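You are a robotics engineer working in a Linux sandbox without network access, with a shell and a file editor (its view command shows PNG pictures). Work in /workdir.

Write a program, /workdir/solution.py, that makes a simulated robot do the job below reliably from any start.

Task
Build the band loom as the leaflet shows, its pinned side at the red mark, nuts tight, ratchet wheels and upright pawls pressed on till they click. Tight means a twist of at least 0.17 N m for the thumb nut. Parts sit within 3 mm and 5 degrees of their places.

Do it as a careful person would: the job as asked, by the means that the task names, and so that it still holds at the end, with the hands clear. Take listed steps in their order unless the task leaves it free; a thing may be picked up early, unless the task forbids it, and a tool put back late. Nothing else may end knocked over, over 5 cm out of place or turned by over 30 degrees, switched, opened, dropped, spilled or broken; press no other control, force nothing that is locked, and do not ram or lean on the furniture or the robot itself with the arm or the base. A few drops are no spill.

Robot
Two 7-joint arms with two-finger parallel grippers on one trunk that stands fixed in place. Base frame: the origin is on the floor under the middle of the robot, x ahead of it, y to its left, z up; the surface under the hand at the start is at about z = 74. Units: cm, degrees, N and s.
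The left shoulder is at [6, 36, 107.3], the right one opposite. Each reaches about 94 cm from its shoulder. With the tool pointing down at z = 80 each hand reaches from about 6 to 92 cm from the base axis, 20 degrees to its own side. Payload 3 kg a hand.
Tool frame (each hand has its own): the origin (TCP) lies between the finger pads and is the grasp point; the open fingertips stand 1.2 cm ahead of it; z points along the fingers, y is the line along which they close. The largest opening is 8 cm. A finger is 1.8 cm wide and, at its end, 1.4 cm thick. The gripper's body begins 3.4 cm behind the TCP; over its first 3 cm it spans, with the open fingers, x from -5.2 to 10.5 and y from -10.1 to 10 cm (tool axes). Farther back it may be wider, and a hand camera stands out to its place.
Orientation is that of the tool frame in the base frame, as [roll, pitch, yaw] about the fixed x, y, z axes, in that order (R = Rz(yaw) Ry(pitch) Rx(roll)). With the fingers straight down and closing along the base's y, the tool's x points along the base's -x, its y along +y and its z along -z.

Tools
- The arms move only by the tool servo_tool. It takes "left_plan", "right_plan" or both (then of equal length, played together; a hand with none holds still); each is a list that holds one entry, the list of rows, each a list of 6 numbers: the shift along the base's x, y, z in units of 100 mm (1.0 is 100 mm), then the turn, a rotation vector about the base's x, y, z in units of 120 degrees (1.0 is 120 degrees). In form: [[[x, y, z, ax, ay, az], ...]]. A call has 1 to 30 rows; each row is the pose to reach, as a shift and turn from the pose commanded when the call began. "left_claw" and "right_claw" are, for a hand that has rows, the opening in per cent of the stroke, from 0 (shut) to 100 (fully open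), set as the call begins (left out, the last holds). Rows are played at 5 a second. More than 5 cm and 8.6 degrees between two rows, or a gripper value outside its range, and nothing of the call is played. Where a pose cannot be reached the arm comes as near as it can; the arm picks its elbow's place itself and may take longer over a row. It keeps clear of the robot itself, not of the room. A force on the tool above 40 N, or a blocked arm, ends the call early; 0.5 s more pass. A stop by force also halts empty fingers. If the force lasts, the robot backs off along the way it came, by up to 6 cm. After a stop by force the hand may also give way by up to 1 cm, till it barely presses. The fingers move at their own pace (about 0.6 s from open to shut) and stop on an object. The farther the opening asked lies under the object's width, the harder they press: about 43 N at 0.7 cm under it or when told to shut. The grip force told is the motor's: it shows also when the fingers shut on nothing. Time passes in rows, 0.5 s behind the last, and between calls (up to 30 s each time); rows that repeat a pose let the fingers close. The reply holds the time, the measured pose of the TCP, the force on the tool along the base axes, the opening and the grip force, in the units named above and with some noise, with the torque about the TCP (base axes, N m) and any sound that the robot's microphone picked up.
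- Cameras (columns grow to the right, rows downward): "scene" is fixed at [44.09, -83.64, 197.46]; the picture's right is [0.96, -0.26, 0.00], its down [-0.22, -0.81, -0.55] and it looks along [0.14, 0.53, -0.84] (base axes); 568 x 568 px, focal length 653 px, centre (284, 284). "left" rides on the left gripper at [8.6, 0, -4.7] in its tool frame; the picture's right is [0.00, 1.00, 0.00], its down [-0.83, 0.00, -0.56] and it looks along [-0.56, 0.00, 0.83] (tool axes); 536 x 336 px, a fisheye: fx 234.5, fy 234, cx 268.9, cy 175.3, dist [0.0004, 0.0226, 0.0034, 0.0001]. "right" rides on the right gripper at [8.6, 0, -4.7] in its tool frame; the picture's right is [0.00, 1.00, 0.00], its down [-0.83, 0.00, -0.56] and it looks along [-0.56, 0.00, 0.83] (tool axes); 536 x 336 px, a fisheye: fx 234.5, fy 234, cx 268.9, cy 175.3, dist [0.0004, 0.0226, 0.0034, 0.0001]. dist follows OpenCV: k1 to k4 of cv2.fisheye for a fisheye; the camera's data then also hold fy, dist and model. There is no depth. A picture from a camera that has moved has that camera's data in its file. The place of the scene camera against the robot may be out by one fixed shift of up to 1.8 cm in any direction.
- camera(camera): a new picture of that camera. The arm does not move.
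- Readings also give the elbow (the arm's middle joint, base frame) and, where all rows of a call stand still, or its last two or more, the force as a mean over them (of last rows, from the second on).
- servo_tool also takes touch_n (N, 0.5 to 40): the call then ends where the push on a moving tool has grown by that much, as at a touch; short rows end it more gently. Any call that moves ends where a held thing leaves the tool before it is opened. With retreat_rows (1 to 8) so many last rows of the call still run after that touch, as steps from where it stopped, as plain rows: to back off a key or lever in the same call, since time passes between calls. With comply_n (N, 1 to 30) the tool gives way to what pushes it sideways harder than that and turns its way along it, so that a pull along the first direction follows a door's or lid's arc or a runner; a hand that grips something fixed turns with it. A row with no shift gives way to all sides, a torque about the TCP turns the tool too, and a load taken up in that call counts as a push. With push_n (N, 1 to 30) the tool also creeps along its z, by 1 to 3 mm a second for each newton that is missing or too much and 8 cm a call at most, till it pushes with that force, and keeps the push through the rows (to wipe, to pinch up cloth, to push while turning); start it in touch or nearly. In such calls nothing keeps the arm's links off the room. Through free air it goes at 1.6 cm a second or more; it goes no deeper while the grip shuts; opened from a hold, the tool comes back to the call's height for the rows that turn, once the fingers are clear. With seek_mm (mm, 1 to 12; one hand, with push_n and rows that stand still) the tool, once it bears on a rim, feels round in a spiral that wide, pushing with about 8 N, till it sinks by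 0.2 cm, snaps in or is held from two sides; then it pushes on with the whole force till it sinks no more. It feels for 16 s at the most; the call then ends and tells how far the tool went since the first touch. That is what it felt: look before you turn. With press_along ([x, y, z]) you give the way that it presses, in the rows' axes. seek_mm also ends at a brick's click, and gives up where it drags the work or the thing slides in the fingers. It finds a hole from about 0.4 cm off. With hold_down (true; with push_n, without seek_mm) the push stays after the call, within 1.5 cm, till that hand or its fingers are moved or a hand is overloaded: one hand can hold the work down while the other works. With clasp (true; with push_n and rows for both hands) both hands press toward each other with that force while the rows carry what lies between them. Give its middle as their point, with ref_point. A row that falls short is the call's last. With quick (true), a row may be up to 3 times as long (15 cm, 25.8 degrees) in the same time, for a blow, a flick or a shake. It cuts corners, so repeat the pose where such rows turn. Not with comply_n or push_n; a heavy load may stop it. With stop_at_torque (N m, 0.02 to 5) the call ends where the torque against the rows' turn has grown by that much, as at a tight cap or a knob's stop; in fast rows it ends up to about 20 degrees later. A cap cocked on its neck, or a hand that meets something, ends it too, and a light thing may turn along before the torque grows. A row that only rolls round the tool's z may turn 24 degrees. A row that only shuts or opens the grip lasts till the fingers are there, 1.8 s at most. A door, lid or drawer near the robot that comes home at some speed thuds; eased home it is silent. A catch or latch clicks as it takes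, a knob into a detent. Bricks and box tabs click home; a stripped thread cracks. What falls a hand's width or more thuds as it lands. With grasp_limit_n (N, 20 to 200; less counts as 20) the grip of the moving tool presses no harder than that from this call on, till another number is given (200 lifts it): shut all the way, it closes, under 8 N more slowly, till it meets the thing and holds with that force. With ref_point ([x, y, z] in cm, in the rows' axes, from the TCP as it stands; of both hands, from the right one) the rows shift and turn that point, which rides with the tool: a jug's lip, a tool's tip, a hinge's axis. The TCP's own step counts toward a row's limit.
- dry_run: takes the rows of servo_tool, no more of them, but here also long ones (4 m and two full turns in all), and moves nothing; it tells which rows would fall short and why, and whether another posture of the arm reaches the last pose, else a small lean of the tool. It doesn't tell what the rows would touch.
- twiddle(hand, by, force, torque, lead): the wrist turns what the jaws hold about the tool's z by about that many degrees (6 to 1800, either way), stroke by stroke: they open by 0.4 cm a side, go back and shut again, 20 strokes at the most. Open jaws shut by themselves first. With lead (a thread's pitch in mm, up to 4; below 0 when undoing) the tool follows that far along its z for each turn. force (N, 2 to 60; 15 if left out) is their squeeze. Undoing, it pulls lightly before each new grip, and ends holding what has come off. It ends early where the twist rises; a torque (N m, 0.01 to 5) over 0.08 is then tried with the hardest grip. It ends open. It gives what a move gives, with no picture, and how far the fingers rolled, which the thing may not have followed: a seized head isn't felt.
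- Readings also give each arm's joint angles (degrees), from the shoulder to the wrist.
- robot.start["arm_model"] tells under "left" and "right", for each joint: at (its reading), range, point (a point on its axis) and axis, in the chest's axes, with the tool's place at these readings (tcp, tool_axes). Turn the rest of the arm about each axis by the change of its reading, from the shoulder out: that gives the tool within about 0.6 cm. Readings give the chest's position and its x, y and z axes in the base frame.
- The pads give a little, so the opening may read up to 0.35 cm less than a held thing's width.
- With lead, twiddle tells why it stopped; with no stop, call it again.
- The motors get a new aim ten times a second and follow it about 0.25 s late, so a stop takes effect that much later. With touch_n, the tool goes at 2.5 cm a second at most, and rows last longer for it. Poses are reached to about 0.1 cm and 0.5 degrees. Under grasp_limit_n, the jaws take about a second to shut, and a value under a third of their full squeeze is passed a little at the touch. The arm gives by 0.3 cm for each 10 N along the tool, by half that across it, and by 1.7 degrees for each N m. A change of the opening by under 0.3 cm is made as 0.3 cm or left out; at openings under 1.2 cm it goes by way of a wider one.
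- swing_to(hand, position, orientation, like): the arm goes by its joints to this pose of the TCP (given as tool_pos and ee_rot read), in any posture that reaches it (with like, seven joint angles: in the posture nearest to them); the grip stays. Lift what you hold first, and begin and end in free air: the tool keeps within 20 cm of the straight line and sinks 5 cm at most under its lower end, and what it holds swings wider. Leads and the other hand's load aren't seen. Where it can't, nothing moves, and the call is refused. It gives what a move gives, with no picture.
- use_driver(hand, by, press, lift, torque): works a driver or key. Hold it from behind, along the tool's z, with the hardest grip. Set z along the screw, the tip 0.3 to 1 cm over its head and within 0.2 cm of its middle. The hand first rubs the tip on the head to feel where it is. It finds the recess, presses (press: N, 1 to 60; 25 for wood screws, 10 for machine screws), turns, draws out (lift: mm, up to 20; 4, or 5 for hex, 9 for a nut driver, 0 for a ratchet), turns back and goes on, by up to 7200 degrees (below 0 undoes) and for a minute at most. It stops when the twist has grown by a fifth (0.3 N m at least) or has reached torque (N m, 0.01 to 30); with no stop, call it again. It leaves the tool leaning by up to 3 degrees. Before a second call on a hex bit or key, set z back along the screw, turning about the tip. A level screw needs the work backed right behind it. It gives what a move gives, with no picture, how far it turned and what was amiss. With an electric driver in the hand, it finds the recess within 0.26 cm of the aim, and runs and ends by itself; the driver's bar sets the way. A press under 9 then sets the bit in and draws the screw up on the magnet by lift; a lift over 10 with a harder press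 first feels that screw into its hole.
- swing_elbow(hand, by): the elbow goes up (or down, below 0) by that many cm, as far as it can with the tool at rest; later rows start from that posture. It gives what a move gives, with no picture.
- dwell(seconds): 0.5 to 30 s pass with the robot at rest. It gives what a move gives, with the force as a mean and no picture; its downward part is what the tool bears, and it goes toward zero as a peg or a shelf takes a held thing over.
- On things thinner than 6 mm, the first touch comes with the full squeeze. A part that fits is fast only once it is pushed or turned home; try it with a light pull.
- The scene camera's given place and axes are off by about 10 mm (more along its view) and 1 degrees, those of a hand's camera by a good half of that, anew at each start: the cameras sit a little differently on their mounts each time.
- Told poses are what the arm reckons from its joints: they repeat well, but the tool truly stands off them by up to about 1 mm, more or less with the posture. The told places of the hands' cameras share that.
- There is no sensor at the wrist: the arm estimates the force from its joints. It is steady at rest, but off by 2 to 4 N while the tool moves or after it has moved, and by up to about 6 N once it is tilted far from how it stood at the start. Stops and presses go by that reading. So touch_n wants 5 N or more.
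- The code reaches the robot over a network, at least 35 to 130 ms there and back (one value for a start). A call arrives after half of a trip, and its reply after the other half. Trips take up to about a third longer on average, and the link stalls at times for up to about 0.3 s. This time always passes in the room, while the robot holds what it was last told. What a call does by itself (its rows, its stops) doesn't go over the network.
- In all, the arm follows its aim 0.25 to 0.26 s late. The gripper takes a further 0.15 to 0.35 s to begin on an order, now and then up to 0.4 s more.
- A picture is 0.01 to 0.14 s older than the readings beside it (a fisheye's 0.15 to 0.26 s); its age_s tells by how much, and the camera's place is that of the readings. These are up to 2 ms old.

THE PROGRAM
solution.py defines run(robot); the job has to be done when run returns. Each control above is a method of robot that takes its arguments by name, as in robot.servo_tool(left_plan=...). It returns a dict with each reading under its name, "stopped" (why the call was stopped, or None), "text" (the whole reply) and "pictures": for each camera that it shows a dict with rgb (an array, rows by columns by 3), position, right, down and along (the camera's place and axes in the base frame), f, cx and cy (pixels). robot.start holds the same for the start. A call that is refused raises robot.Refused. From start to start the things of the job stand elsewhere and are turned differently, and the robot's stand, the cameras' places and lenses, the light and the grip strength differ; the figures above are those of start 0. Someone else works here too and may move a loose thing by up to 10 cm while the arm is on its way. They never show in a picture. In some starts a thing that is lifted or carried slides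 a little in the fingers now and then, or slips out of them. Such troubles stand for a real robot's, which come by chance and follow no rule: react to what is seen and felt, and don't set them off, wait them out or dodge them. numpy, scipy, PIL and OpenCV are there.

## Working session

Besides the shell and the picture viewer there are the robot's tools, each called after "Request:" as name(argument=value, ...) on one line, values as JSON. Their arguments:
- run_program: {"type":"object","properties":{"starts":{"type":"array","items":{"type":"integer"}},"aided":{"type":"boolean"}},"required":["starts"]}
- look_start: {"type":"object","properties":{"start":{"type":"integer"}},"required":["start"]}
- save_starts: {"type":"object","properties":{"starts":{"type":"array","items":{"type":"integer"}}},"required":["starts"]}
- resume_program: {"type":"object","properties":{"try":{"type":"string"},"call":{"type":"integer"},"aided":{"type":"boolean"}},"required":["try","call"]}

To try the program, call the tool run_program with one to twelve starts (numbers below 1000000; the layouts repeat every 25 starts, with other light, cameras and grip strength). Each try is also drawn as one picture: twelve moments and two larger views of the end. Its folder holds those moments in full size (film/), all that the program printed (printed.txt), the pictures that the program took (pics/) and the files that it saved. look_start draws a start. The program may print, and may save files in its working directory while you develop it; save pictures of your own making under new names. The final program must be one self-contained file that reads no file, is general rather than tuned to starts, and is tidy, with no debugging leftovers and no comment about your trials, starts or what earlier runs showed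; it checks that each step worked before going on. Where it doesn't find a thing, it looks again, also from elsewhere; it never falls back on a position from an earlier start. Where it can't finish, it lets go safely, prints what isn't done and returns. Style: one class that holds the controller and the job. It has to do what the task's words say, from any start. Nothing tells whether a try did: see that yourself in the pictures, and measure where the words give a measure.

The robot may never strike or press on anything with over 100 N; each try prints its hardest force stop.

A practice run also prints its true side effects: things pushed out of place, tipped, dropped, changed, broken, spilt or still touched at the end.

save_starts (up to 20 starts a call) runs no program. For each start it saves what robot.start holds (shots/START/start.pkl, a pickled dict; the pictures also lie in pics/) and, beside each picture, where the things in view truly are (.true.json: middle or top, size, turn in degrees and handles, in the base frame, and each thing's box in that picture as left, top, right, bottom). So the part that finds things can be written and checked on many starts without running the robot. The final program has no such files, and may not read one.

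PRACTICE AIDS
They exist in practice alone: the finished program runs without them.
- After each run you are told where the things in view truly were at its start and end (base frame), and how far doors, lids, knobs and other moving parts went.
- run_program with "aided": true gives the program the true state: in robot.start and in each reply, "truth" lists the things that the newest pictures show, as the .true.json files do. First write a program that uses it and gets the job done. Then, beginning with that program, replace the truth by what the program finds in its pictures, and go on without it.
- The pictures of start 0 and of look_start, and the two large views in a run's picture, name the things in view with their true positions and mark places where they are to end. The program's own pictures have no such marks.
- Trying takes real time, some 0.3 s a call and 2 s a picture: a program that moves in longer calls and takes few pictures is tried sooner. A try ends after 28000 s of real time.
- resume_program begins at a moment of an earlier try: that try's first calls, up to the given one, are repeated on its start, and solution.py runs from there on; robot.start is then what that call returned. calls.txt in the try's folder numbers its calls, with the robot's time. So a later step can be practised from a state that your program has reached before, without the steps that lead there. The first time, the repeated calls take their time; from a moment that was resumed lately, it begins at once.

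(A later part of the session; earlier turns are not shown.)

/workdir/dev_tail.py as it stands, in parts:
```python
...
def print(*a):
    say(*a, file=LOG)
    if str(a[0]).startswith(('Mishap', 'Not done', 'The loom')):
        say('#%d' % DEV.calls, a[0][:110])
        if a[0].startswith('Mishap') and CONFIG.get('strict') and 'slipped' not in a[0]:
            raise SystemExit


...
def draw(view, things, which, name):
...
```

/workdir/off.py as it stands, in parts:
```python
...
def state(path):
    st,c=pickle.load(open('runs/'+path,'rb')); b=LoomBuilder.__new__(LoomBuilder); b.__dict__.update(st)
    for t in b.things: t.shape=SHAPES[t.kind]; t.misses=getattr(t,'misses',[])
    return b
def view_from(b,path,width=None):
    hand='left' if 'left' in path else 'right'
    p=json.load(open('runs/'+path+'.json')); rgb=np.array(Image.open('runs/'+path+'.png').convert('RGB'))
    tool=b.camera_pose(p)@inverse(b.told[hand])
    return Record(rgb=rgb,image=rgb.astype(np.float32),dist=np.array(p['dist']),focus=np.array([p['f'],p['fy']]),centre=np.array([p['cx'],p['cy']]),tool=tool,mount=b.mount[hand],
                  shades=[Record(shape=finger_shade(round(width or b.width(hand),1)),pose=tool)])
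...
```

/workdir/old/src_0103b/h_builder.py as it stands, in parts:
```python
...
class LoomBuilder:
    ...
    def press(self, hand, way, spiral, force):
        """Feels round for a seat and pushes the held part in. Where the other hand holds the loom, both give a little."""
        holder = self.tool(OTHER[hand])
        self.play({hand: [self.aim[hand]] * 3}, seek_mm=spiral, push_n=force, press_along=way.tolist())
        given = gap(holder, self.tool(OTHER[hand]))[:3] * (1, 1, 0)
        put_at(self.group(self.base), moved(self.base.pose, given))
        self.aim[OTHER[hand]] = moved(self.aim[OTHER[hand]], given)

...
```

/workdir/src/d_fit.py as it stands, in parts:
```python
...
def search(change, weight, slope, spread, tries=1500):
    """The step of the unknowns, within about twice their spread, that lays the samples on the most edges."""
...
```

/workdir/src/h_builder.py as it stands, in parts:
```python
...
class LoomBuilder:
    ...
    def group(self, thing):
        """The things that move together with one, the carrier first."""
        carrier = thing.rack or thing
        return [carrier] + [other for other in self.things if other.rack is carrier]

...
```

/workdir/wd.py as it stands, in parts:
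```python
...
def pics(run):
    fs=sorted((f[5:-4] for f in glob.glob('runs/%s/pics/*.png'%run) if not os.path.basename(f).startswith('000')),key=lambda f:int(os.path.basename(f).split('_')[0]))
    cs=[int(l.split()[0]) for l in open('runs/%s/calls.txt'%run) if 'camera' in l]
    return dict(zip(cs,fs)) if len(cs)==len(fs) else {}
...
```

Request:
run_program(starts=[100,101,103,105,106,107,116,117,118,119,120,121])

```text
start 100: the program ran to its end; ended at 1979 s after 964 calls; force stops 0; side effects: none; picture: runs/038_start100/film.png
truly, at the start (base frame, cm): loom base middle [72.5, -10.0, 80.5], turned -90.0 degrees; pinned side panel middle [72.3, 11.2, 79.3], turned -1.0 degrees; plain side panel middle [72.4, 17.8, 79.3], turned 179.0 degrees; end board middle [77.9, 38.6, 76.9], turned -91.0 degrees; end board middle [77.8, 33.9, 76.9], turned -91.0 degrees; rigid heddle middle [77.7, 28.9, 82.2], turned -91.0 degrees; warp beam middle [70.6, -32.0, 76.9], turned -98.0 degrees; guide roller middle [69.6, -44.0, 76.9], turned -98.0 degrees; top rail middle [54.9, -3.0, 74.6], turned -89.0 degrees; cloth beam middle [69.8, -38.0, 76.9], turned -98.0 degrees; guide roller middle [68.9, -49.0, 76.9], turned -98.0 degrees; top rail middle [61.4, -9.1, 74.6], turned -86.0 degrees; ratchet wheel middle [86.9, -21.6, 75.1], turned -8.0 degrees; pawl middle [56.0, 25.8, 74.6], turned 6.0 degrees; ratchet wheel middle [88.0, -45.1, 75.1], turned -48.0 degrees; pawl middle [67.1, 33.0, 74.6], turned -54.0 degrees
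truly, at the end (base frame, cm): loom base middle [59.9, -10.0, 80.5], turned -91.0 degrees; pinned side panel middle [54.6, -10.0, 79.5], turned -91.0 degrees; plain side panel middle [64.7, -10.1, 79.5], turned 89.0 degrees; end board middle [59.8, -22.3, 78.5], turned 89.0 degrees; rigid heddle middle [60.0, -10.1, 83.8], turned -91.0 degrees; warp beam middle [59.5, -0.3, 83.7], turned -91.0 degrees; guide roller middle [59.9, -14.8, 83.9], turned -91.0 degrees; top rail middle [64.6, -10.1, 85.1], turned -91.0 degrees; cloth beam middle [59.1, -19.9, 83.7], turned 89.0 degrees; guide roller middle [60.1, -5.3, 83.9], turned 89.0 degrees; top rail middle [55.2, -9.9, 85.1], turned -91.0 degrees; ratchet wheel middle [53.3, -0.2, 83.7], turned 89.0 degrees; pawl middle [53.9, -3.2, 81.9], turned -91.0 degrees; ratchet wheel middle [53.0, -19.8, 83.7], turned -91.0 degrees; pawl middle [53.7, -16.8, 81.9], turned -91.0 degrees; thumb nut middle [55.0, -24.9, 86.3], turned -150.0 degrees
#335 Mishap: the rail slipped from the fingers.
#812 Mishap: the wheel slipped from the fingers.
#964 The loom is built.

start 101: the program ran to its end; ended at 2265 s after 1085 calls; force stops 1, the hardest at 40 N; side effects: none; picture: runs/038_start101/film.png
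truly, at the start (base frame, cm): loom base middle [75.5, -0.5, 80.5], turned -88.0 degrees; pinned side panel middle [72.7, 20.2, 79.3], turned 0.0 degrees; plain side panel middle [72.8, 26.7, 79.3], turned 180.0 degrees; end board middle [74.5, 46.9, 76.9], turned -106.0 degrees; end board middle [73.2, 42.4, 76.9], turned -106.0 degrees; rigid heddle middle [71.8, 37.6, 82.2], turned -106.0 degrees; warp beam middle [66.6, -24.1, 76.9], turned -90.0 degrees; guide roller middle [67.2, -36.1, 76.9], turned -90.0 degrees; top rail middle [58.2, -1.5, 74.6], turned 87.0 degrees; cloth beam middle [66.6, -30.1, 76.9], turned -90.0 degrees; guide roller middle [67.1, -41.1, 76.9], turned -90.0 degrees; top rail middle [65.1, -2.9, 74.6], turned 89.0 degrees; ratchet wheel middle [91.9, -14.9, 75.1], turned -157.0 degrees; pawl middle [59.7, 40.0, 74.6], turned -131.0 degrees; ratchet wheel middle [93.0, -36.2, 75.1], turned 39.0 degrees; pawl middle [56.9, 49.9, 74.6], turned -157.0 degrees
truly, at the end (base frame, cm): loom base middle [60.2, -0.8, 80.5], turned -92.0 degrees; pinned side panel middle [55.0, -0.7, 79.5], turned -92.0 degrees; plain side panel middle [65.0, -0.9, 79.5], turned 88.0 degrees; end board middle [60.6, 11.4, 78.5], turned -91.0 degrees; end board middle [59.9, -13.0, 78.5], turned 89.0 degrees; rigid heddle middle [60.3, -0.8, 83.8], turned -91.0 degrees; warp beam middle [59.9, 9.0, 83.7], turned -91.0 degrees; guide roller middle [60.2, -5.5, 83.9], turned -91.0 degrees; top rail middle [65.0, -0.9, 85.1], turned 88.0 degrees; cloth beam middle [59.3, -10.5, 83.7], turned -91.0 degrees; guide roller middle [60.5, 4.0, 83.9], turned -91.0 degrees; top rail middle [55.5, -0.6, 85.1], turned -92.0 degrees; ratchet wheel middle [53.2,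 -10.4, 83.7], turned -91.0 degrees; pawl middle [53.9, -7.4, 81.9], turned -92.0 degrees; ratchet wheel middle [53.8, 9.1, 83.7], turned 89.0 degrees; pawl middle [54.3, 6.1, 81.9], turned -92.0 degrees
#227 Mishap: the roller has slid in the fingers.
#230 Mishap: the roller slipped from the fingers.
#359 Mishap: the rail has slid in the fingers.
#845 Mishap: the wheel slipped from the fingers.
#1085 The loom is built.

start 103: the program ran to its end; ended at 1908 s after 905 calls; force stops 0; side effects: none; picture: runs/038_start103/film.png
truly, at the start (base frame, cm): loom base middle [76.3, -16.4, 80.5], turned -90.0 degrees; pinned side panel middle [81.6, 6.9, 79.3], turned 5.0 degrees; plain side panel middle [81.1, 13.4, 79.3], turned -175.0 degrees; end board middle [83.7, 33.8, 76.9], turned -107.0 degrees; end board middle [82.4, 29.3, 76.9], turned -107.0 degrees; rigid heddle middle [81.0, 24.5, 82.2], turned -107.0 degrees; warp beam middle [75.5, -40.8, 76.9], turned -85.0 degrees; guide roller middle [77.1, -52.7, 76.9], turned -85.0 degrees; top rail middle [60.2, -17.3, 74.6], turned -93.0 degrees; cloth beam middle [76.0, -46.7, 76.9], turned -85.0 degrees; guide roller middle [77.6, -57.6, 76.9], turned -85.0 degrees; top rail middle [66.2, -14.7, 74.6], turned -90.0 degrees; ratchet wheel middle [91.9, -33.9, 75.1], turned 65.0 degrees; pawl middle [63.1, 16.0, 74.6], turned -119.0 degrees; ratchet wheel middle [89.5, -52.8, 75.1], turned 105.0 degrees; pawl middle [61.1, 37.9, 74.6], turned 92.0 degrees
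truly, at the end (base frame, cm): loom base middle [65.2, -15.6, 80.5], turned -90.0 degrees; pinned side panel middle [59.9, -15.7, 79.5], turned -90.0 degrees; plain side panel middle [69.9, -15.7, 79.5], turned 90.0 degrees; end board middle [65.3, -3.5, 78.5], turned -90.0 degrees; end board middle [65.2, -27.9, 78.5], turned 90.0 degrees; rigid heddle middle [65.2, -15.6, 83.8], turned -90.0 degrees; warp beam middle [64.6, -5.9, 83.7], turned -90.0 degrees; guide roller middle [65.2, -20.5, 83.9], turned -90.0 degrees; top rail middle [60.4, -15.6, 85.1], turned -90.0 degrees; cloth beam middle [64.5, -25.4, 83.7], turned -90.0 degrees; guide roller middle [65.3, -10.9, 83.9], turned 90.0 degrees; top rail middle [69.9, -15.6, 85.1], turned -90.0 degrees; ratchet wheel middle [58.4, -25.4, 83.7], turned -90.0 degrees; pawl middle [59.0, -22.4, 81.9], turned -90.0 degrees; ratchet wheel middle [58.5, -5.9, 83.7], turned -90.0 degrees; pawl middle [59.0, -8.9, 81.9], turned -90.0 degrees
#905 The loom is built.

start 105: the program ran to its end; ended at 1866 s after 918 calls; force stops 1, the hardest at 40 N; side effects: none; picture: runs/038_start105/film.png
truly, at the start (base frame, cm): loom base middle [74.6, -5.3, 80.5], turned -89.0 degrees; pinned side panel middle [71.6, 15.1, 79.3], turned 1.0 degrees; plain side panel middle [71.6, 21.7, 79.3], turned -179.0 degrees; end board middle [81.5, 38.3, 76.9], turned -76.0 degrees; end board middle [82.6, 33.8, 76.9], turned -76.0 degrees; rigid heddle middle [83.8, 28.9, 82.2], turned -76.0 degrees; warp beam middle [68.7, -29.1, 76.9], turned -88.0 degrees; guide roller middle [69.7, -41.0, 76.9], turned -88.0 degrees; top rail middle [56.2, -5.3, 74.6], turned -92.0 degrees; cloth beam middle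 [68.9, -35.1, 76.9], turned -88.0 degrees; guide roller middle [69.9, -46.0, 76.9], turned -88.0 degrees; top rail middle [62.2, -5.1, 74.6], turned -83.0 degrees; ratchet wheel middle [87.4, -32.4, 75.1], turned -90.0 degrees; pawl middle [65.5, 32.6, 74.6], turned 111.0 degrees; ratchet wheel middle [79.9, -31.4, 75.1], turned 15.0 degrees; pawl middle [71.6, 36.1, 74.6], turned 174.0 degrees
truly, at the end (base frame, cm): loom base middle [59.7, -7.4, 80.5], turned -91.0 degrees; pinned side panel middle [54.5, -7.3, 79.5], turned -91.0 degrees; plain side panel middle [64.5, -7.6, 79.5], turned 89.0 degrees; end board middle [59.5, -19.7, 78.5], turned 89.0 degrees; end board middle [60.0, 4.7, 78.5], turned 89.0 degrees; rigid heddle middle [59.8, -7.5, 83.8], turned -91.0 degrees; warp beam middle [59.3, 2.3, 83.7], turned -91.0 degrees; guide roller middle [59.7, -12.3, 83.9], turned -91.0 degrees; top rail middle [55.0, -7.4, 85.1], turned -91.0 degrees; cloth beam middle [58.9, -17.3, 83.7], turned -92.0 degrees; guide roller middle [59.9, -2.7, 83.9], turned 89.0 degrees; top rail middle [64.4, -7.5, 85.1], turned -91.0 degrees; ratchet wheel middle [52.8, -17.1, 83.7], turned 88.0 degrees; pawl middle [53.8, -0.6, 81.9], turned -91.0 degrees; ratchet wheel middle [53.2, 2.4, 83.7], turned 89.0 degrees; pawl middle [53.4, -14.1, 81.9], turned -91.0 degrees
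#918 The loom is built.

start 106: the program ran to its end; ended at 1937 s after 968 calls; force stops 0; side effects: none; picture: runs/038_start106/film.png
truly, at the start (base frame, cm): loom base middle [75.8, -14.7, 80.5], turned -91.0 degrees; pinned side panel middle [71.2, 6.2, 79.3], turned -1.0 degrees; plain side panel middle [71.3, 12.7, 79.3], turned 179.0 degrees; end board middle [78.7, 33.9, 76.9], turned -118.0 degrees; end board middle [76.5, 29.8, 76.9], turned -118.0 degrees; rigid heddle middle [74.2, 25.3, 82.2], turned -118.0 degrees; warp beam middle [69.9, -39.7, 76.9], turned -97.0 degrees; guide roller middle [69.1, -51.7, 76.9], turned -97.0 degrees; top rail middle [57.0, -15.0, 74.6], turned -90.0 degrees; cloth beam middle [69.2, -45.7, 76.9], turned -97.0 degrees; guide roller middle [68.5, -56.7, 76.9], turned -97.0 degrees; top rail middle [62.9, -17.5, 74.6], turned -91.0 degrees; ratchet wheel middle [83.6, -37.5, 75.1], turned -174.0 degrees; pawl middle [55.7, 22.1, 74.6], turned -154.0 degrees; ratchet wheel middle [81.4, -47.5, 75.1], turned 24.0 degrees; pawl middle [56.9, 28.2, 74.6], turned 67.0 degrees
truly, at the end (base frame, cm): loom base middle [60.0, -13.8, 80.5], turned -90.0 degrees; pinned side panel middle [54.7, -13.8, 79.5], turned -90.0 degrees; plain side panel middle [64.7, -13.8, 79.5], turned 90.0 degrees; end board middle [60.0, -1.6, 78.5], turned 90.0 degrees; end board middle [60.0, -26.0, 78.5], turned 90.0 degrees; rigid heddle middle [60.0, -13.8, 83.8], turned -90.0 degrees; warp beam middle [59.3, -4.0, 83.7], turned -89.0 degrees; guide roller middle [60.1, -18.5, 83.9], turned -90.0 degrees; top rail middle [64.7, -13.8, 85.1], turned -90.0 degrees; cloth beam middle [59.3, -23.6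, 83.7], turned -90.0 degrees; guide roller middle [60.0, -9.0, 83.9], turned 90.0 degrees; top rail middle [55.3, -13.8, 85.1], turned -90.0 degrees; ratchet wheel middle [53.2, -23.6, 83.7], turned -90.0 degrees; pawl middle [53.9, -20.6, 81.9], turned -90.0 degrees; ratchet wheel middle [53.2, -4.1, 83.7], turned 91.0 degrees; pawl middle [53.9, -7.0, 81.9], turned -90.0 degrees
#198 Mishap: the board slipped from the fingers.
#968 The loom is built.

start 107: the program ran to its end; ended at 2275 s after 1115 calls; force stops 0; side effects: none; picture: runs/038_start107/film.png
truly, at the start (base frame, cm): loom base middle [77.6, -10.9, 80.5], turned -86.0 degrees; pinned side panel middle [78.1, 12.1, 79.3], turned 7.0 degrees; plain side panel middle [77.4, 18.6, 79.3], turned -173.0 degrees; end board middle [73.1, 38.1, 76.9], turned -92.0 degrees; end board middle [72.9, 33.4, 76.9], turned -92.0 degrees; rigid heddle middle [72.7, 28.4, 82.2], turned -92.0 degrees; warp beam middle [67.0, -33.1, 76.9], turned -89.0 degrees; guide roller middle [67.7, -45.1, 76.9], turned -89.0 degrees; top rail middle [58.1, 1.2, 74.6], turned 90.0 degrees; cloth beam middle [67.0, -39.1, 76.9], turned -89.0 degrees; guide roller middle [67.8, -50.1, 76.9], turned -89.0 degrees; top rail middle [64.4, -10.9, 74.6], turned -96.0 degrees; ratchet wheel middle [80.1, -35.8, 75.1], turned 47.0 degrees; pawl middle [59.5, 33.3, 74.6], turned 14.0 degrees; ratchet wheel middle [91.1, -47.4, 75.1], turned 139.0 degrees; pawl middle [60.7, 43.6, 74.6], turned 132.0 degrees
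truly, at the end (base frame, cm): loom base middle [59.7, -10.0, 80.5], turned -90.0 degrees; pinned side panel middle [54.4, -10.0, 79.5], turned -90.0 degrees; plain side panel middle [64.4, -10.0, 79.5], turned 90.0 degrees; end board middle [59.7, -22.2, 78.5], turned 90.0 degrees; end board middle [59.7, 2.2, 78.5], turned 90.0 degrees; rigid heddle middle [59.7, -10.0, 83.8], turned -90.0 degrees; warp beam middle [59.1, -0.2, 83.7], turned -90.0 degrees; guide roller middle [59.8, -14.8, 83.9], turned -90.0 degrees; top rail middle [64.4, -10.0, 85.1], turned 90.0 degrees; cloth beam middle [59.0, -19.8, 83.7], turned -90.0 degrees; guide roller middle [59.8, -5.2, 83.9], turned 90.0 degrees; top rail middle [54.9, -9.9, 85.1], turned -90.0 degrees; ratchet wheel middle [53.0, -0.2, 83.7], turned 90.0 degrees; pawl middle [53.6, -3.2, 81.9], turned -90.0 degrees; ratchet wheel middle [52.9, -19.8, 83.7], turned -90.0 degrees; pawl middle [53.6, -16.7, 81.9], turned -90.0 degrees
#176 Mishap: the board slipped from the fingers.
#298 Mishap: the roller has slid in the fingers.
#344 Mishap: the roller has slid in the fingers.
#387 Mishap: the roller has slid in the fingers.
#963 Mishap: the wheel slipped from the fingers.
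#1115 The loom is built.

start 116: the program ran to its end; ended at 2080 s after 1017 calls; force stops 0; side effects: none; picture: runs/038_start116/film.png
truly, at the start (base frame, cm): loom base middle [83.4, -4.9, 80.5], turned -91.0 degrees; pinned side panel middle [67.8, 15.2, 79.3], turned 0.0 degrees; plain side panel middle [67.8, 21.8, 79.3], turned -180.0 degrees; end board middle [74.8, 41.6, 76.9], turned -79.0 degrees; end board middle [75.7, 37.0, 76.9], turned -79.0 degrees; rigid heddle middle [76.7, 32.1, 82.2], turned -79.0 degrees; warp beam middle [71.4, -26.3, 76.9], turned -88.0 degrees; guide roller middle [72.4, -38.3, 76.9], turned -88.0 degrees; top rail middle [55.5, -7.3, 74.6], turned -94.0 degrees; cloth beam middle [71.6, -32.3, 76.9], turned -88.0 degrees; guide roller middle [72.5, -43.3, 76.9], turned -88.0 degrees; top rail middle [62.1, -5.0, 74.6], turned -85.0 degrees; ratchet wheel middle [86.4, -36.3, 75.1], turned -13.0 degrees; pawl middle [58.7, 32.5, 74.6], turned 14.0 degrees; ratchet wheel middle [77.6, -51.8, 75.1], turned -150.0 degrees; pawl middle [65.2, 37.0, 74.6], turned 110.0 degrees
truly, at the end (base frame, cm): loom base middle [59.8, -4.8, 80.5], turned -91.0 degrees; pinned side panel middle [54.5, -4.7, 79.5], turned -91.0 degrees; plain side panel middle [64.5, -4.8, 79.5], turned 89.0 degrees; end board middle [59.9, 7.4, 78.5], turned 89.0 degrees; end board middle [59.7, -16.9, 78.5], turned 89.0 degrees; rigid heddle middle [59.8, -4.7, 83.8], turned -91.0 degrees; warp beam middle [59.3, 5.0, 83.7], turned -90.0 degrees; guide roller middle [59.8, -9.5, 83.9], turned -91.0 degrees; top rail middle [64.5, -4.8, 85.1], turned -91.0 degrees; cloth beam middle [59.1, -14.5, 83.7], turned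 -91.0 degrees; guide roller middle [59.9, 0.0, 83.9], turned 89.0 degrees; top rail middle [55.0, -4.7, 85.1], turned -91.0 degrees; ratchet wheel middle [53.0, -14.4, 83.7], turned 89.0 degrees; pawl middle [53.8, 2.1, 81.9], turned -91.0 degrees; ratchet wheel middle [53.2, 5.1, 83.7], turned -90.0 degrees; pawl middle [53.6, -11.4, 81.9], turned -91.0 degrees
#234 Mishap: the heddle did not go home.
#443 Mishap: the rail has slid in the fingers.
#1017 The loom is built.

start 117: the program ran to its end; ended at 2043 s after 984 calls; force stops 0; side effects: none; picture: runs/038_start117/film.png
truly, at the start (base frame, cm): loom base middle [78.5, -10.2, 80.5], turned -93.0 degrees; pinned side panel middle [73.8, 12.1, 79.3], turned 7.0 degrees; plain side panel middle [73.0, 18.6, 79.3], turned -173.0 degrees; end board middle [68.7, 37.9, 76.9], turned -60.0 degrees; end board middle [71.0, 33.8, 76.9], turned -60.0 degrees; rigid heddle middle [73.5, 29.5, 82.2], turned -60.0 degrees; warp beam middle [69.3, -33.3, 76.9], turned -67.0 degrees; guide roller middle [74.5, -44.1, 76.9], turned -67.0 degrees; top rail middle [55.3, -4.6, 74.6], turned -91.0 degrees; cloth beam middle [71.6, -38.8, 76.9], turned -67.0 degrees; guide roller middle [76.5, -48.7, 76.9], turned -67.0 degrees; top rail middle [64.9, -8.9, 74.6], turned -99.0 degrees; ratchet wheel middle [87.6, -37.7, 75.1], turned -27.0 degrees; pawl middle [58.7, 25.7, 74.6], turned -99.0 degrees; ratchet wheel middle [87.4, -47.7, 75.1], turned 62.0 degrees; pawl middle [57.3, 32.8, 74.6], turned 13.0 degrees
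truly, at the end (base frame, cm): loom base middle [60.3, -10.1, 80.5], turned -90.0 degrees; pinned side panel middle [55.0, -10.1, 79.5], turned -90.0 degrees; plain side panel middle [65.0, -10.1, 79.5], turned 89.0 degrees; end board middle [60.4, 2.0, 78.5], turned 90.0 degrees; end board middle [60.1, -22.4, 78.5], turned 90.0 degrees; rigid heddle middle [60.3, -10.1, 83.8], turned -90.0 degrees; warp beam middle [59.7, -0.4, 83.7], turned -90.0 degrees; guide roller middle [60.3, -14.9, 83.9], turned -90.0 degrees; top rail middle [65.0, -10.2, 85.1], turned -90.0 degrees; cloth beam middle [59.6, -19.9, 83.7], turned -91.0 degrees; guide roller middle [60.4, -5.4, 83.9], turned 90.0 degrees; top rail middle [55.5, -10.1, 85.1], turned -90.0 degrees; ratchet wheel middle [53.6, -0.4, 83.7], turned 90.0 degrees; pawl middle [54.1, -16.9, 81.9], turned -90.0 degrees; ratchet wheel middle [53.5, -19.8, 83.7], turned -91.0 degrees; pawl middle [54.2, -3.3, 81.9], turned -90.0 degrees
#984 The loom is built.

start 118: the program ran to its end; ended at 2538 s after 1296 calls; force stops 0; side effects: wr loom pawl1 on the floor; picture: runs/038_start118/film.png
truly, at the start (base frame, cm): loom base middle [82.5, 5.9, 80.5], turned -86.0 degrees; pinned side panel middle [70.0, 27.0, 79.3], turned 0.0 degrees; plain side panel middle [70.0, 33.5, 79.3], turned 180.0 degrees; end board middle [83.4, 50.0, 76.9], turned -77.0 degrees; end board middle [84.4, 45.4, 76.9], turned -77.0 degrees; rigid heddle middle [85.5, 40.6, 82.2], turned -77.0 degrees; warp beam middle [69.3, -17.8, 76.9], turned -93.0 degrees; guide roller middle [69.4, -29.8, 76.9], turned -93.0 degrees; top rail middle [57.4, 5.7, 74.6], turned -99.0 degrees; cloth beam middle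 [69.0, -23.8, 76.9], turned -93.0 degrees; guide roller middle [69.2, -34.8, 76.9], turned -93.0 degrees; top rail middle [67.8, 2.8, 74.6], turned -82.0 degrees; ratchet wheel middle [80.5, -16.3, 75.1], turned 80.0 degrees; pawl middle [74.5, 43.8, 74.6], turned 172.0 degrees; ratchet wheel middle [87.4, -21.4, 75.1], turned -92.0 degrees; pawl middle [57.0, 48.0, 74.6], turned -26.0 degrees
truly, at the end (base frame, cm): loom base middle [59.8, 4.2, 80.5], turned -90.0 degrees; pinned side panel middle [54.5, 4.1, 79.5], turned -90.0 degrees; plain side panel middle [64.6, 4.2, 79.5], turned 90.0 degrees; end board middle [59.9, -8.0, 78.5], turned -90.0 degrees; rigid heddle middle [59.9, 4.1, 83.8], turned -90.0 degrees; warp beam middle [59.3, 14.0, 83.7], turned -90.0 degrees; guide roller middle [59.9, -0.6, 83.9], turned -90.0 degrees; top rail middle [64.6, 4.1, 85.1], turned -90.0 degrees; cloth beam middle [59.1, -5.6, 83.7], turned -90.0 degrees; guide roller middle [59.9, 8.9, 83.9], turned 90.0 degrees; top rail middle [55.0, 4.2, 85.1], turned -90.0 degrees; ratchet wheel middle [53.2, 14.0, 83.7], turned -90.0 degrees; pawl middle [74.5, 43.8, 74.6], turned 172.0 degrees; ratchet wheel middle [52.9, -5.6, 83.7], turned 90.0 degrees; pawl middle [35.1, 34.3, 0.7], turned 29.0 degrees; thumb nut middle [64.5, -10.8, 86.3], turned -93.0 degrees
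#35 Mishap: the rail slipped from the fingers.
#312 Mishap: the roller has slid in the fingers.
#523 Mishap: the nut slipped from the fingers.
#999 Mishap: the pawl is not in its seat.
#1055 Mishap: the pawl cannot be found.
#1115 Mishap: the pawl cannot be found.
#1173 Mishap: the pawl cannot be found.
#1230 Mishap: the pawl cannot be found.
#1291 Mishap: the pawl cannot be found.
#1296 Not done: press on pawl, press on pawl.

start 119: the program ran to its end; ended at 2124 s after 1026 calls; force stops 0; side effects: none; picture: runs/038_start119/film.png
truly, at the start (base frame, cm): loom base middle [78.9, -9.5, 80.5], turned -61.0 degrees; pinned side panel middle [70.0, 12.0, 79.3], turned 0.0 degrees; plain side panel middle [70.0, 18.5, 79.3], turned 180.0 degrees; end board middle [76.6, 38.4, 76.9], turned -78.0 degrees; end board middle [77.6, 33.8, 76.9], turned -78.0 degrees; rigid heddle middle [78.6, 28.9, 82.2], turned -78.0 degrees; warp beam middle [68.4, -32.5, 76.9], turned -90.0 degrees; guide roller middle [69.0, -44.5, 76.9], turned -90.0 degrees; top rail middle [58.4, -9.6, 74.6], turned -92.0 degrees; cloth beam middle [68.4, -38.5, 76.9], turned -90.0 degrees; guide roller middle [69.0, -49.5, 76.9], turned -90.0 degrees; top rail middle [53.6, -11.0, 74.6], turned 93.0 degrees; ratchet wheel middle [91.5, -31.8, 75.1], turned -101.0 degrees; pawl middle [63.4, 31.7, 74.6], turned -76.0 degrees; ratchet wheel middle [81.7, -47.1, 75.1], turned -55.0 degrees; pawl middle [57.0, 41.9, 74.6], turned 37.0 degrees
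truly, at the end (base frame, cm): loom base middle [60.0, -10.4, 80.5], turned -91.0 degrees; pinned side panel middle [54.7, -10.4, 79.5], turned -91.0 degrees; plain side panel middle [64.7, -10.5, 79.5], turned 89.0 degrees; end board middle [59.8, -22.6, 78.5], turned 90.0 degrees; rigid heddle middle [60.0, -10.4, 83.8], turned -90.0 degrees; warp beam middle [59.4, -0.7, 83.7], turned -90.0 degrees; guide roller middle [60.1, -5.7, 83.9], turned 89.0 degrees; top rail middle [55.2, -10.3, 85.1], turned -91.0 degrees; cloth beam middle [59.2, -20.3, 83.7], turned -90.0 degrees; guide roller middle [60.0, -15.2, 83.9], turned 90.0 degrees; top rail middle [64.7, -10.4, 85.1], turned 89.0 degrees; ratchet wheel middle [53.1, -20.3, 83.7], turned 90.0 degrees; pawl middle [53.8, -17.2, 81.9], turned -91.0 degrees; ratchet wheel middle [53.3, -0.7, 83.7], turned 90.0 degrees; pawl middle [53.9, -3.6, 81.9], turned -91.0 degrees; thumb nut middle [55.1, -25.4, 86.3], turned -136.0 degrees
#53 Mishap: the rail slipped from the fingers.
#194 Mishap: the board slipped from the fingers.
#399 Mishap: the rail slipped from the fingers.
#1026 The loom is built.

start 120: the program ran to its end; ended at 3636 s after 1629 calls; force stops 1, the hardest at 59 N; side effects: none; picture: runs/038_start120/film.png
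truly, at the start (base frame, cm): loom base middle [71.7, 3.7, 80.5], turned -87.0 degrees; pinned side panel middle [70.0, 27.0, 79.3], turned 0.0 degrees; plain side panel middle [70.0, 33.5, 79.3], turned 180.0 degrees; end board middle [73.9, 50.7, 76.9], turned -95.0 degrees; end board middle [73.5, 46.0, 76.9], turned -95.0 degrees; rigid heddle middle [73.0, 41.0, 82.2], turned -95.0 degrees; warp beam middle [68.5, -18.4, 76.9], turned -94.0 degrees; guide roller middle [68.2, -30.4, 76.9], turned -94.0 degrees; top rail middle [55.3, 5.3, 74.6], turned -93.0 degrees; cloth beam middle [68.0, -24.4, 76.9], turned -94.0 degrees; guide roller middle [67.8, -35.4, 76.9], turned -94.0 degrees; top rail middle [61.6, 5.0, 74.6], turned -90.0 degrees; ratchet wheel middle [86.2, -9.2, 75.1], turned 179.0 degrees; pawl middle [60.3, 42.4, 74.6], turned -29.0 degrees; ratchet wheel middle [93.1, -31.2, 75.1], turned -175.0 degrees; pawl middle [61.1, 56.2, 74.6], turned -106.0 degrees
truly, at the end (base frame, cm): loom base middle [59.5, 3.5, 80.5], turned -91.0 degrees; pinned side panel middle [54.3, 3.6, 79.5], turned -91.0 degrees; plain side panel middle [64.3, 3.4, 79.5], turned 89.0 degrees; end board middle [59.8, 15.7, 78.5], turned -91.0 degrees; end board middle [59.3, -8.7, 78.5], turned -91.0 degrees; rigid heddle middle [59.6, 3.5, 83.8], turned -91.0 degrees; warp beam middle [59.0, 13.3, 83.7], turned -91.0 degrees; guide roller middle [59.5, -1.3, 83.9], turned -91.0 degrees; top rail middle [64.3, 3.4, 85.1], turned -91.0 degrees; cloth beam middle [58.8, -6.3, 83.7], turned -91.0 degrees; guide roller middle [59.7, 8.3, 83.9], turned 89.0 degrees; top rail middle [54.8, 3.6, 85.1], turned -91.0 degrees; ratchet wheel middle [52.9, 13.4, 83.7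], turned -91.0 degrees; pawl middle [60.3, 42.4, 74.6], turned -29.0 degrees; ratchet wheel middle [93.3, -7.9, 75.7], turned 39.0 degrees; pawl middle [61.1, 56.2, 74.6], turned -106.0 degrees
#116 Mishap: the left hand was stopped on its way: stopped in row 25 (left hand): the force on the tool passed its 
#210 Mishap: the board slipped from the fingers.
#368 Mishap: the rail slipped from the fingers.
#415 Mishap: the rail has slid in the fingers.
#762 Mishap: no nut could be taken.
#904 Mishap: the nut slipped from the fingers.
#1544 Mishap: the wheel slipped from the fingers.
#1583 Mishap: the wheel slipped from the fingers.
#1616 Mishap: the wheel is out of reach.
#1620 Mishap: the wheel is out of reach.
#1624 Mishap: the wheel is out of reach.
#1628 Mishap: the wheel is out of reach.
#1629 Not done: press on wheel, press on pawl, press on pawl.

start 121: the program ran to its end; ended at 1843 s after 903 calls; force stops 0; side effects: none; picture: runs/038_start121/film.png
truly, at the start (base frame, cm): loom base middle [74.9, -4.5, 80.5], turned -89.0 degrees; pinned side panel middle [68.3, 16.3, 79.3], turned 1.0 degrees; plain side panel middle [68.2, 22.9, 79.3], turned -179.0 degrees; end board middle [75.8, 42.2, 76.9], turned -65.0 degrees; end board middle [77.8, 38.0, 76.9], turned -65.0 degrees; rigid heddle middle [80.0, 33.5, 82.2], turned -65.0 degrees; warp beam middle [71.7, -27.0, 76.9], turned -100.0 degrees; guide roller middle [70.2, -38.9, 76.9], turned -100.0 degrees; top rail middle [55.9, -5.5, 74.6], turned -87.0 degrees; cloth beam middle [70.7, -32.9, 76.9], turned -100.0 degrees; guide roller middle [69.4, -43.9, 76.9], turned -100.0 degrees; top rail middle [64.3, -3.8, 74.6], turned -91.0 degrees; ratchet wheel middle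 [87.2, -23.6, 75.1], turned -106.0 degrees; pawl middle [63.9, 32.9, 74.6], turned -93.0 degrees; ratchet wheel middle [87.4, -30.8, 75.1], turned 180.0 degrees; pawl middle [57.7, 31.9, 74.6], turned -20.0 degrees
truly, at the end (base frame, cm): loom base middle [60.5, -4.6, 80.5], turned -90.0 degrees; pinned side panel middle [55.2, -4.6, 79.5], turned -90.0 degrees; plain side panel middle [65.3, -4.6, 79.5], turned 90.0 degrees; end board middle [60.5, 7.5, 78.5], turned 90.0 degrees; end board middle [60.5, -16.8, 78.5], turned 90.0 degrees; rigid heddle middle [60.5, -4.6, 83.8], turned -90.0 degrees; warp beam middle [59.8, 5.2, 83.7], turned -90.0 degrees; guide roller middle [60.6, -9.4, 83.9], turned -90.0 degrees; top rail middle [55.7, -4.6, 85.1], turned -90.0 degrees; cloth beam middle [59.8, -14.4, 83.7], turned -91.0 degrees; guide roller middle [60.6, 0.1, 83.9], turned 90.0 degrees; top rail middle [65.2, -4.7, 85.1], turned -90.0 degrees; ratchet wheel middle [53.7, -14.3, 83.7], turned 89.0 degrees; pawl middle [54.3, -11.4, 81.9], turned -90.0 degrees; ratchet wheel middle [53.6, 5.2, 83.7], turned -90.0 degrees; pawl middle [54.4, 2.2, 81.9], turned -90.0 degrees
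#903 The loom is built.
```

```bash
cd /workdir; mkdir -p keep; for s in 101 105 107 116 118 120; do cp -r runs/038_start$s/pics keep/038_$s; done; du -sh keep; cat > lg.sh <<'E'
#!/bin/bash
# lg.sh RUN FROM TO [width] : log lines between two call numbers
python3 - "$@" <<'P'
import sys,re
run,a,b=sys.argv[1],int(sys.argv[2]),int(sys.argv[3]); W=int(sys.argv[4]) if len(sys.argv)>4 else 170; full=len(sys.argv)>5; c=0
for l in open('/workdir/runs/%s/log.txt'%run):
    m=re.match(r'\s+#(\d+)|== \w+: call (\d+)',l)
    if m: c=int(m.group(1) or m.group(2))
    if a<=c<=b and (full or not re.search(r' (fit|best)\d+ | colour |swing_elbow|TEXT hardest',l)):
        l=re.sub(r", 'press_along': \[.*?\]|'orientation.*?\}|stopped in |\| hardest press.*?stops so far: \d+",'',l); print(l.rstrip()[:W])
P
E
chmod +x lg.sh; ./lg.sh 038_start118 945 1000 200 full
```

```text
244M	keep
   #946 swing_to {'hand': 'right', 'position': [72.0, -30.0, 105.0],  stop=- r p[71.99, -29.98, 105.02] F[-0.8, 0.8, -1.0] w3.45
== 27: call 947 t=1883 cpu=171
   step press on pawl
   pick pawl left at [56.2, 46.3, 75.5] z[0.0, -0.0, -1.0] w1.8 cost 0.9 -> [53.9, 11.0, 80.6]
   #950 best159 of 1 (pawl) share 0.99 n120 step [-0.06, -0.05, 0.02, -0.0, -0.0, 0.05]
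   #950 colour pawl 0.97 n554
   #953 closed True w1.70 grip 42 q[-3, 30, -6, 132, 10, 17, -135]
   #956 swing_to {'hand': 'left', 'position': [74.0, 14.0, 104.0],  stop=- l p[74.03, 13.96, 104.04] F[3.2, 1.4, -4.1] w1.59
   #960 best160 of 1 (base) share 0.69 n638 step [0.08, -0.13, -0.0, -0.02, -0.04, -0.15]
   #960 colour rail 0.75 n170
   #963 closed True w1.43 grip 42 q[27, 50, 15, 74, -14, 56, -44]
   #965 fit161 (pawl) share 0.45 n56 step [0.22, -0.01, -0.01, 0.0, -0.1, -0.05]
   #965 best162 of 75 (pawl) share 0.57 n59 step [0.19, -0.02, -0.13, -0.0, 0.46, 0.11]
   #965 best163 of 75 (pawl) share 0.54 n60 step [-0.06, 0.01, 0.04, -0.02, 2.29, -0.1]
   #965 held pawl [0.41, -0.03, -0.14, -0.0, 0.35, 0.06]
   #965 fit164 base share 0.84 n409 step [0.01, -0.11, -0.1, 0.01, -0.03, 0.13]
   #966 lined up in 1: miss [0.034, -0.005, 0.044, -0.046, 0.199, 0.009]
   #967 servo_tool {'touch_n': 7} stop=row 4 (left hand): the force on the tool changed by as much l p[51.4, 10.91, 79.48] F[0.7, 1.9, -7.4] w1.59
   #968 servo_tool {'seek_mm': 3, 'push_n': 12} stop=row 3 (left hand): it sank and bears again, or is held from l p[52.18, 10.82, 79.54] F[0.3, -0.4, -6.1] w1.59
   #968 TEXT the left tool went since the first touch: [0.78, -0.07, 0.05] | row 3 (left hand): it sank and bears again, or is held from two sides; the commanded pose is now the measured one
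   seated pawl off [0.04, 0.04, 0.22, 1.79, -2.69, 0.13]
   #971 TEXT heard: thud, thud
   #985 fit165 base share 0.67 n503 step [0.09, 0.34, 0.02, 0.01, -0.02, -0.75]
   #985 fit166 pawl share 0.38 n27 step [0.01, 0.29, 0.15, 0.34, -0.37, -1.11]
   #985 sits pawl False
   #992 swing_to {'hand': 'left', 'position': [72.0, 30.0, 105.0],  stop=- l p[72.0, 29.98, 104.95] F[-0.5, 1.9, 1.1] w0.00
   #996 fit167 base share 0.87 n446 step [-0.06, 0.06, 0.03, -0.02, 0.01, 0.07]
   #996 fit168 pawl share 0.38 n12 step [0.06, -0.07, -0.18, -0.37, 0.22, 4.04]
   #996 sits pawl False
   #999 fit169 base share 0.83 n164 step [0.02, -0.01, -0.01, -0.0, -0.01, -0.14]
   #999 fit170 pawl share 0.00 n0 step [-0.23, 0.14, -0.24, 0.45, 0.54, 4.6]
   #999 sits pawl False
Mishap: the pawl is not in its seat.
== rec999: call 999 t=1992 cpu=180
   FIND PART pawl [54.39, 10.93, 80.53] rpy [-174.6, -90.0, 174.4]
```

```bash
cd /workdir && cat wd.py | head -30; cat > t11.py <<'E'
from wd import *
run='038_start118'; m=pics(run); b=state(run+'/ck_27.pkl')
print([ (c,m[c][-9:]) for c in m if 948<c<990])
ims=[]
for c in (965,):
    v=view_from(b,m[c],1.59); ims.append(draw(v,[],[],box=(150,60,400,330)))
run='038_start100'; m2=pics(run); b2=state(run+'/ck_27.pkl')
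L=open('runs/%s/log.txt'%run).read(); c=int(re.search(r'#(\d+) held pawl',L).group(1))
ims.append(draw(view_from(b2,m2[c],1.7),[],[],box=(150,60,400,330)))
cv2.imwrite('v/p1.png',np.hstack(ims))
E
python3 t11.py
```

```text
from off import *
import glob,re,os
def pics(run):
    fs=sorted((f[5:-4] for f in glob.glob('runs/%s/pics/*.png'%run) if not os.path.basename(f).startswith('000')),key=lambda f:int(os.path.basename(f).split('_')[0]))
    cs=[int(l.split()[0]) for l in open('runs/%s/calls.txt'%run) if 'camera' in l]
    return dict(zip(cs,fs)) if len(cs)==len(fs) else {}
def held_views(kind,runs):
    out=[]
    for run in runs:
        m=pics(run)
        if not m: print('no pics',run); continue
        b=state(run+'/ck_end.pkl'); z=None
        for l in open('runs/%s/log.txt'%run):
            q=re.match(r'\s+pick %s \w+ at .* z\[(.*?)\]'%kind,l)
            if q: z=eval(q.group(1))
            q=re.match(r'\s+#(\d+) held %s'%kind,l)
            if q: out.append((run,int(q.group(1)),round(np.degrees(np.arccos(min(1,-z[2])))),view_from(b,m[max(c for c in m if c<=int(q.group(1)))],2.35 if kind=='wheel' else 1.72)))
    return out
RUNS=['032_start%d'%s for s in (26,27,29,33,34,35,37,39,48,61)]
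if __name__=='__main__':
    D=held_views('wheel',RUNS); print(len(D))
    ims=[cv2.resize(np.clip(v.rgb[175:305,200:340,::-1]*1.6,0,255).astype(np.uint8),None,fx=2,fy=2,interpolation=cv2.INTER_CUBIC) for _,_,_,v in D]
    for im,d in zip(ims,D): cv2.putText(im,'%s %d L%d'%(d[0][-2:],d[1],d[2]),(4,14),0,.5,(0,255,255),1)
    ims+= [ims[0]*0]*(-len(ims)%7)
    cv2.imwrite('v/w3.png',np.vstack([np.hstack(ims[i:i+7]) for i in range(0,len(ims),7)]))
[(950, '1010_left'), (960, '020_right'), (965, '1025_left'), (983, '1044_left'), (985, '046_right')]
```

View /workdir/v/p1.png

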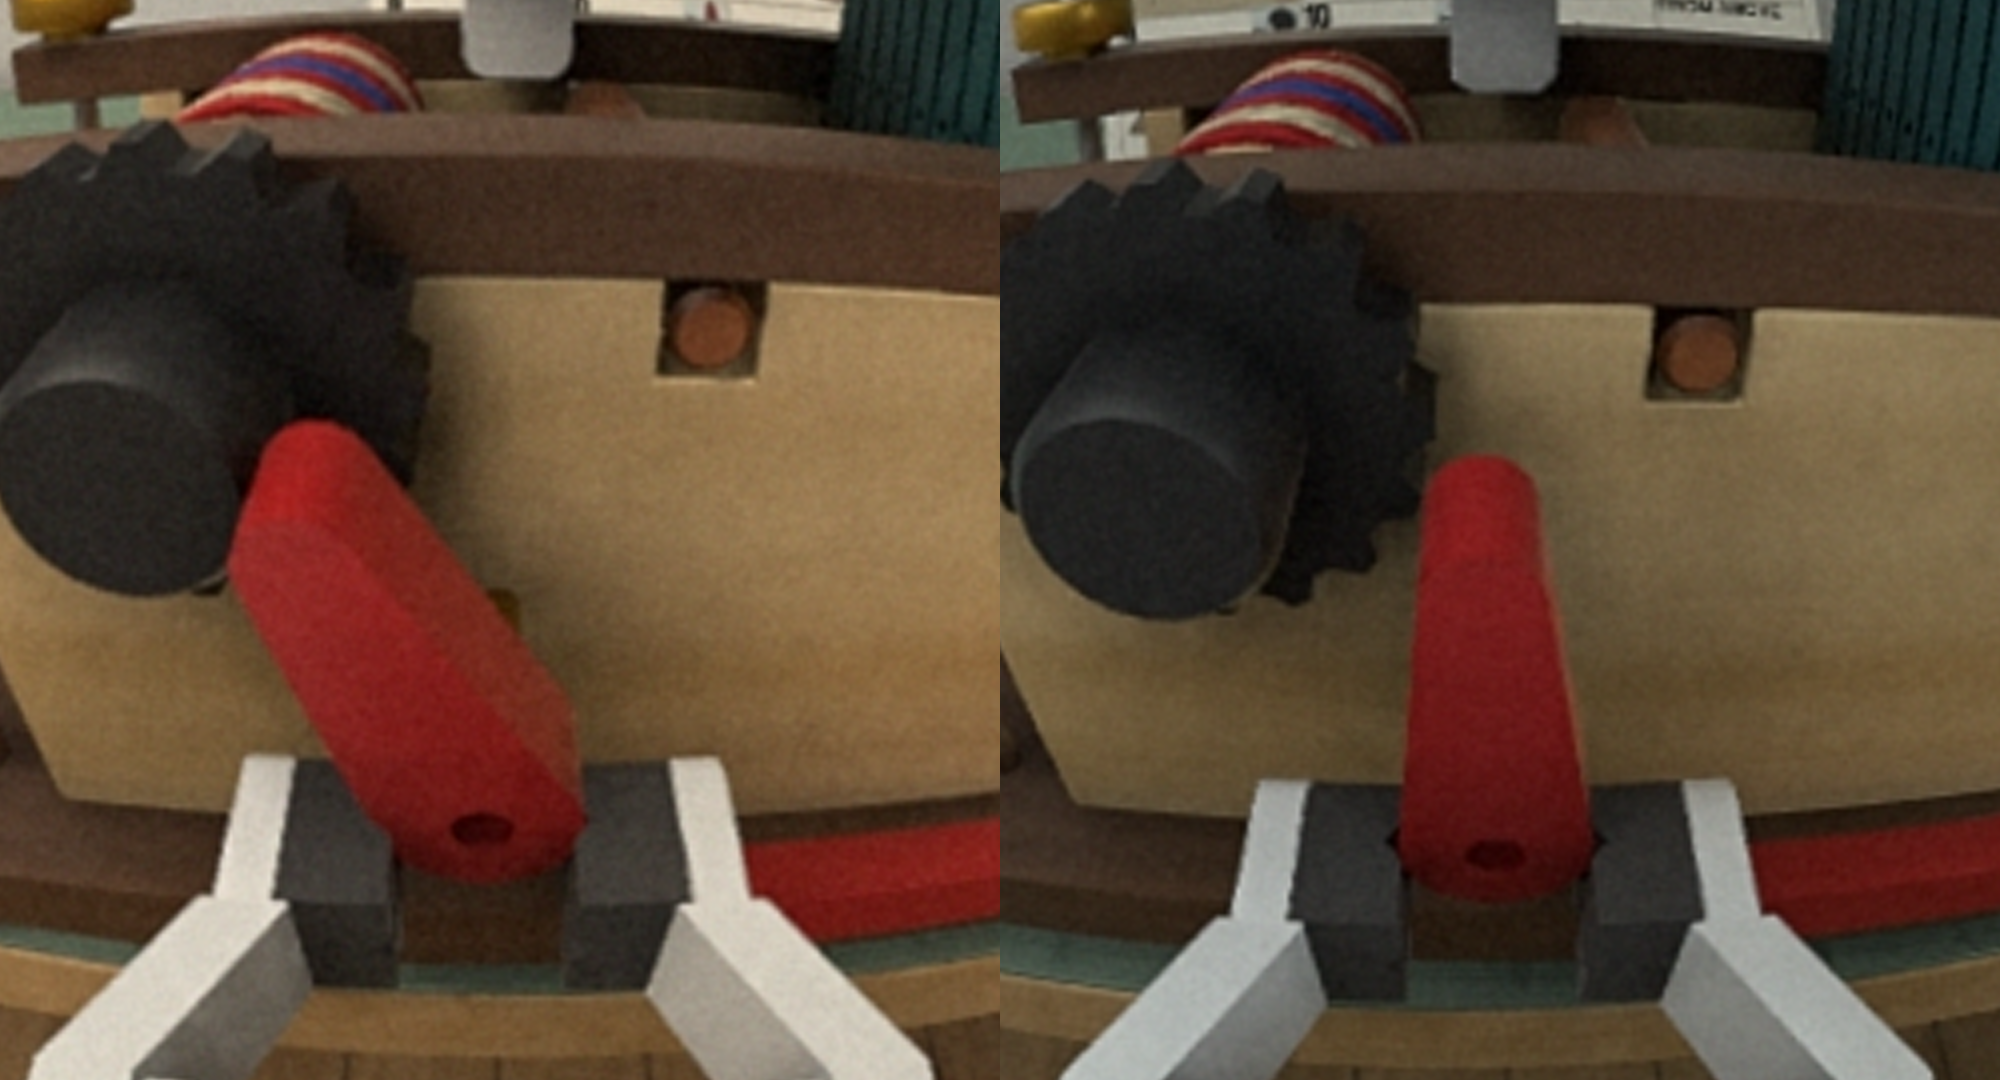

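```bash
cd /workdir && ./lg.sh 038_start120 85 122 170; echo ....; ./lg.sh 038_start120 560 770 150 | grep -v "fallen\|FIND" | head -50
```

```text
== 00: call 91 t=181 cpu=44
   step set in pinned
   pick pinned left at [70.0, 27.4, 83.2] z[0.0, 0.0, -1.0] w1.5 cost 0.6 -> [55.1, 3.7, 76.1]
   #98 closed True w1.52 grip 25 q[7, 35, 0, 105, 0, 39, 7]
   #102 held pinned [-0.01, -0.03, 0.02, -0.0, 0.12, 0.0]
   #103 lined up in 1: miss [0.011, -0.022, -0.009, 0.165, 0.026, 0.123]
   seated pinned off [0.01, -0.02, 0.02, -0.07, -0.07, -0.02]
   #108 sits pinned True
== 01: call 108 t=213 cpu=46
   step set in plain
   pick plain left at [63.2, 33.4, 83.2] z[-0.0, -0.0, -1.0] w1.5 cost 2.3 -> [64.6, 3.6, 76.0]
   #114 closed True w1.52 grip 25 q[5, 25, -2, 122, 2, 31, 0]
   #116 servo_tool {} stop=row 25 (left hand): the force on the tool passed its limit  l p[65.05, 10.18, 91.92] F[-0.4, 0.6, -1.8] w1.48
Mishap: the left hand was stopped on its way: row 25 (left hand): the force on the tool passed its limit at 59 N (the readings are from after the stop); the commanded pos
== rec116: call 116 t=231 cpu=47
   #119 held plain [0.53, 0.04, 0.93, 0.09, 4.27, 0.13] SLID
   #121 servo_tool {'touch_n': 6} stop=row 7 (left hand): the force on the tool changed by as much l p[71.97, 9.37, 83.74] F[0.1, -0.8, 1.1] w1.48
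   FIND AGAIN base
....
   pick nut left at [72.2, -3.1, 75.5] z[0.0, 0.0, -1.0] w2.4 cost 2.0 -> [64.6, 18.6, 86.5]
   #565 TEXT stops so far: 1, the hardest at 59 N
   #569 TEXT stops so far: 1, the hardest at 59 N
   #570 TEXT stops so far: 1, the hardest at 59 N
   #571 TEXT stops so far: 1, the hardest at 59 N
   #572 TEXT stops so far: 1, the hardest at 59 N
   #573 TEXT stops so far: 1, the hardest at 59 N
   #574 TEXT stops so far: 1, the hardest at 59 N
   #575 TEXT stops so far: 1, the hardest at 59 N
   #576 TEXT stops so far: 1, the hardest at 59 N
   #580 TEXT stops so far: 1, the hardest at 59 N
   #581 TEXT stops so far: 1, the hardest at 59 N
   #582 TEXT stops so far: 1, the hardest at 59 N
   #583 TEXT stops so far: 1, the hardest at 59 N
   #595 TEXT stops so far: 1, the hardest at 59 N
   #596 TEXT stops so far: 1, the hardest at 59 N
   #597 TEXT stops so far: 1, the hardest at 59 N
   #598 TEXT stops so far: 1, the hardest at 59 N
   #602 TEXT stops so far: 1, the hardest at 59 N
   #603 TEXT stops so far: 1, the hardest at 59 N
   #604 TEXT stops so far: 1, the hardest at 59 N
   #605 TEXT stops so far: 1, the hardest at 59 N
   pick nut left at [72.2, -3.1, 75.5] z[0.0, -0.0, -1.0] w2.4 cost 4.9 -> [64.6, 18.6, 86.5]
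   #612 TEXT stops so far: 1, the hardest at 59 N
   #615 TEXT stops so far: 1, the hardest at 59 N
   #616 TEXT stops so far: 1, the hardest at 59 N
   #617 TEXT stops so far: 1, the hardest at 59 N
   #618 TEXT stops so far: 1, the hardest at 59 N
   #632 TEXT stops so far: 1, the hardest at 59 N
   pick nut left at [72.2, -3.1, 75.5] z[0.0, 0.0, -1.0] w2.4 cost 5.0 -> [64.6, 18.6, 86.5]
   #642 TEXT stops so far: 1, the hardest at 59 N
   #646 TEXT stops so far: 1, the hardest at 59 N
   #647 TEXT stops so far: 1, the hardest at 59 N
   #648 TEXT stops so far: 1, the hardest at 59 N
   #649 TEXT stops so far: 1, the hardest at 59 N
   #650 TEXT stops so far: 1, the hardest at 59 N
   #651 TEXT stops so far: 1, the hardest at 59 N
   #652 TEXT stops so far: 1, the hardest at 59 N
   #653 TEXT stops so far: 1, the hardest at 59 N
   #657 TEXT stops so far: 1, the hardest at 59 N
   #658 TEXT stops so far: 1, the hardest at 59 N
   #659 TEXT stops so far: 1, the hardest at 59 N
   #660 TEXT stops so far: 1, the hardest at 59 N
   #672 TEXT stops so far: 1, the hardest at 59 N
   #673 TEXT stops so far: 1, the hardest at 59 N
   #674 TEXT stops so far: 1, the hardest at 59 N
   #675 TEXT stops so far: 1, the hardest at 59 N
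   #679 TEXT stops so far: 1, the hardest at 59 N
   pick nut left at [72.2, -3.1, 75.5] z[0.0, 0.0, -1.0] w2.4 cost 13.9 -> [64.6, 18.6, 86.5]
   #686 TEXT stops so far: 1, the hardest at 59 N
```

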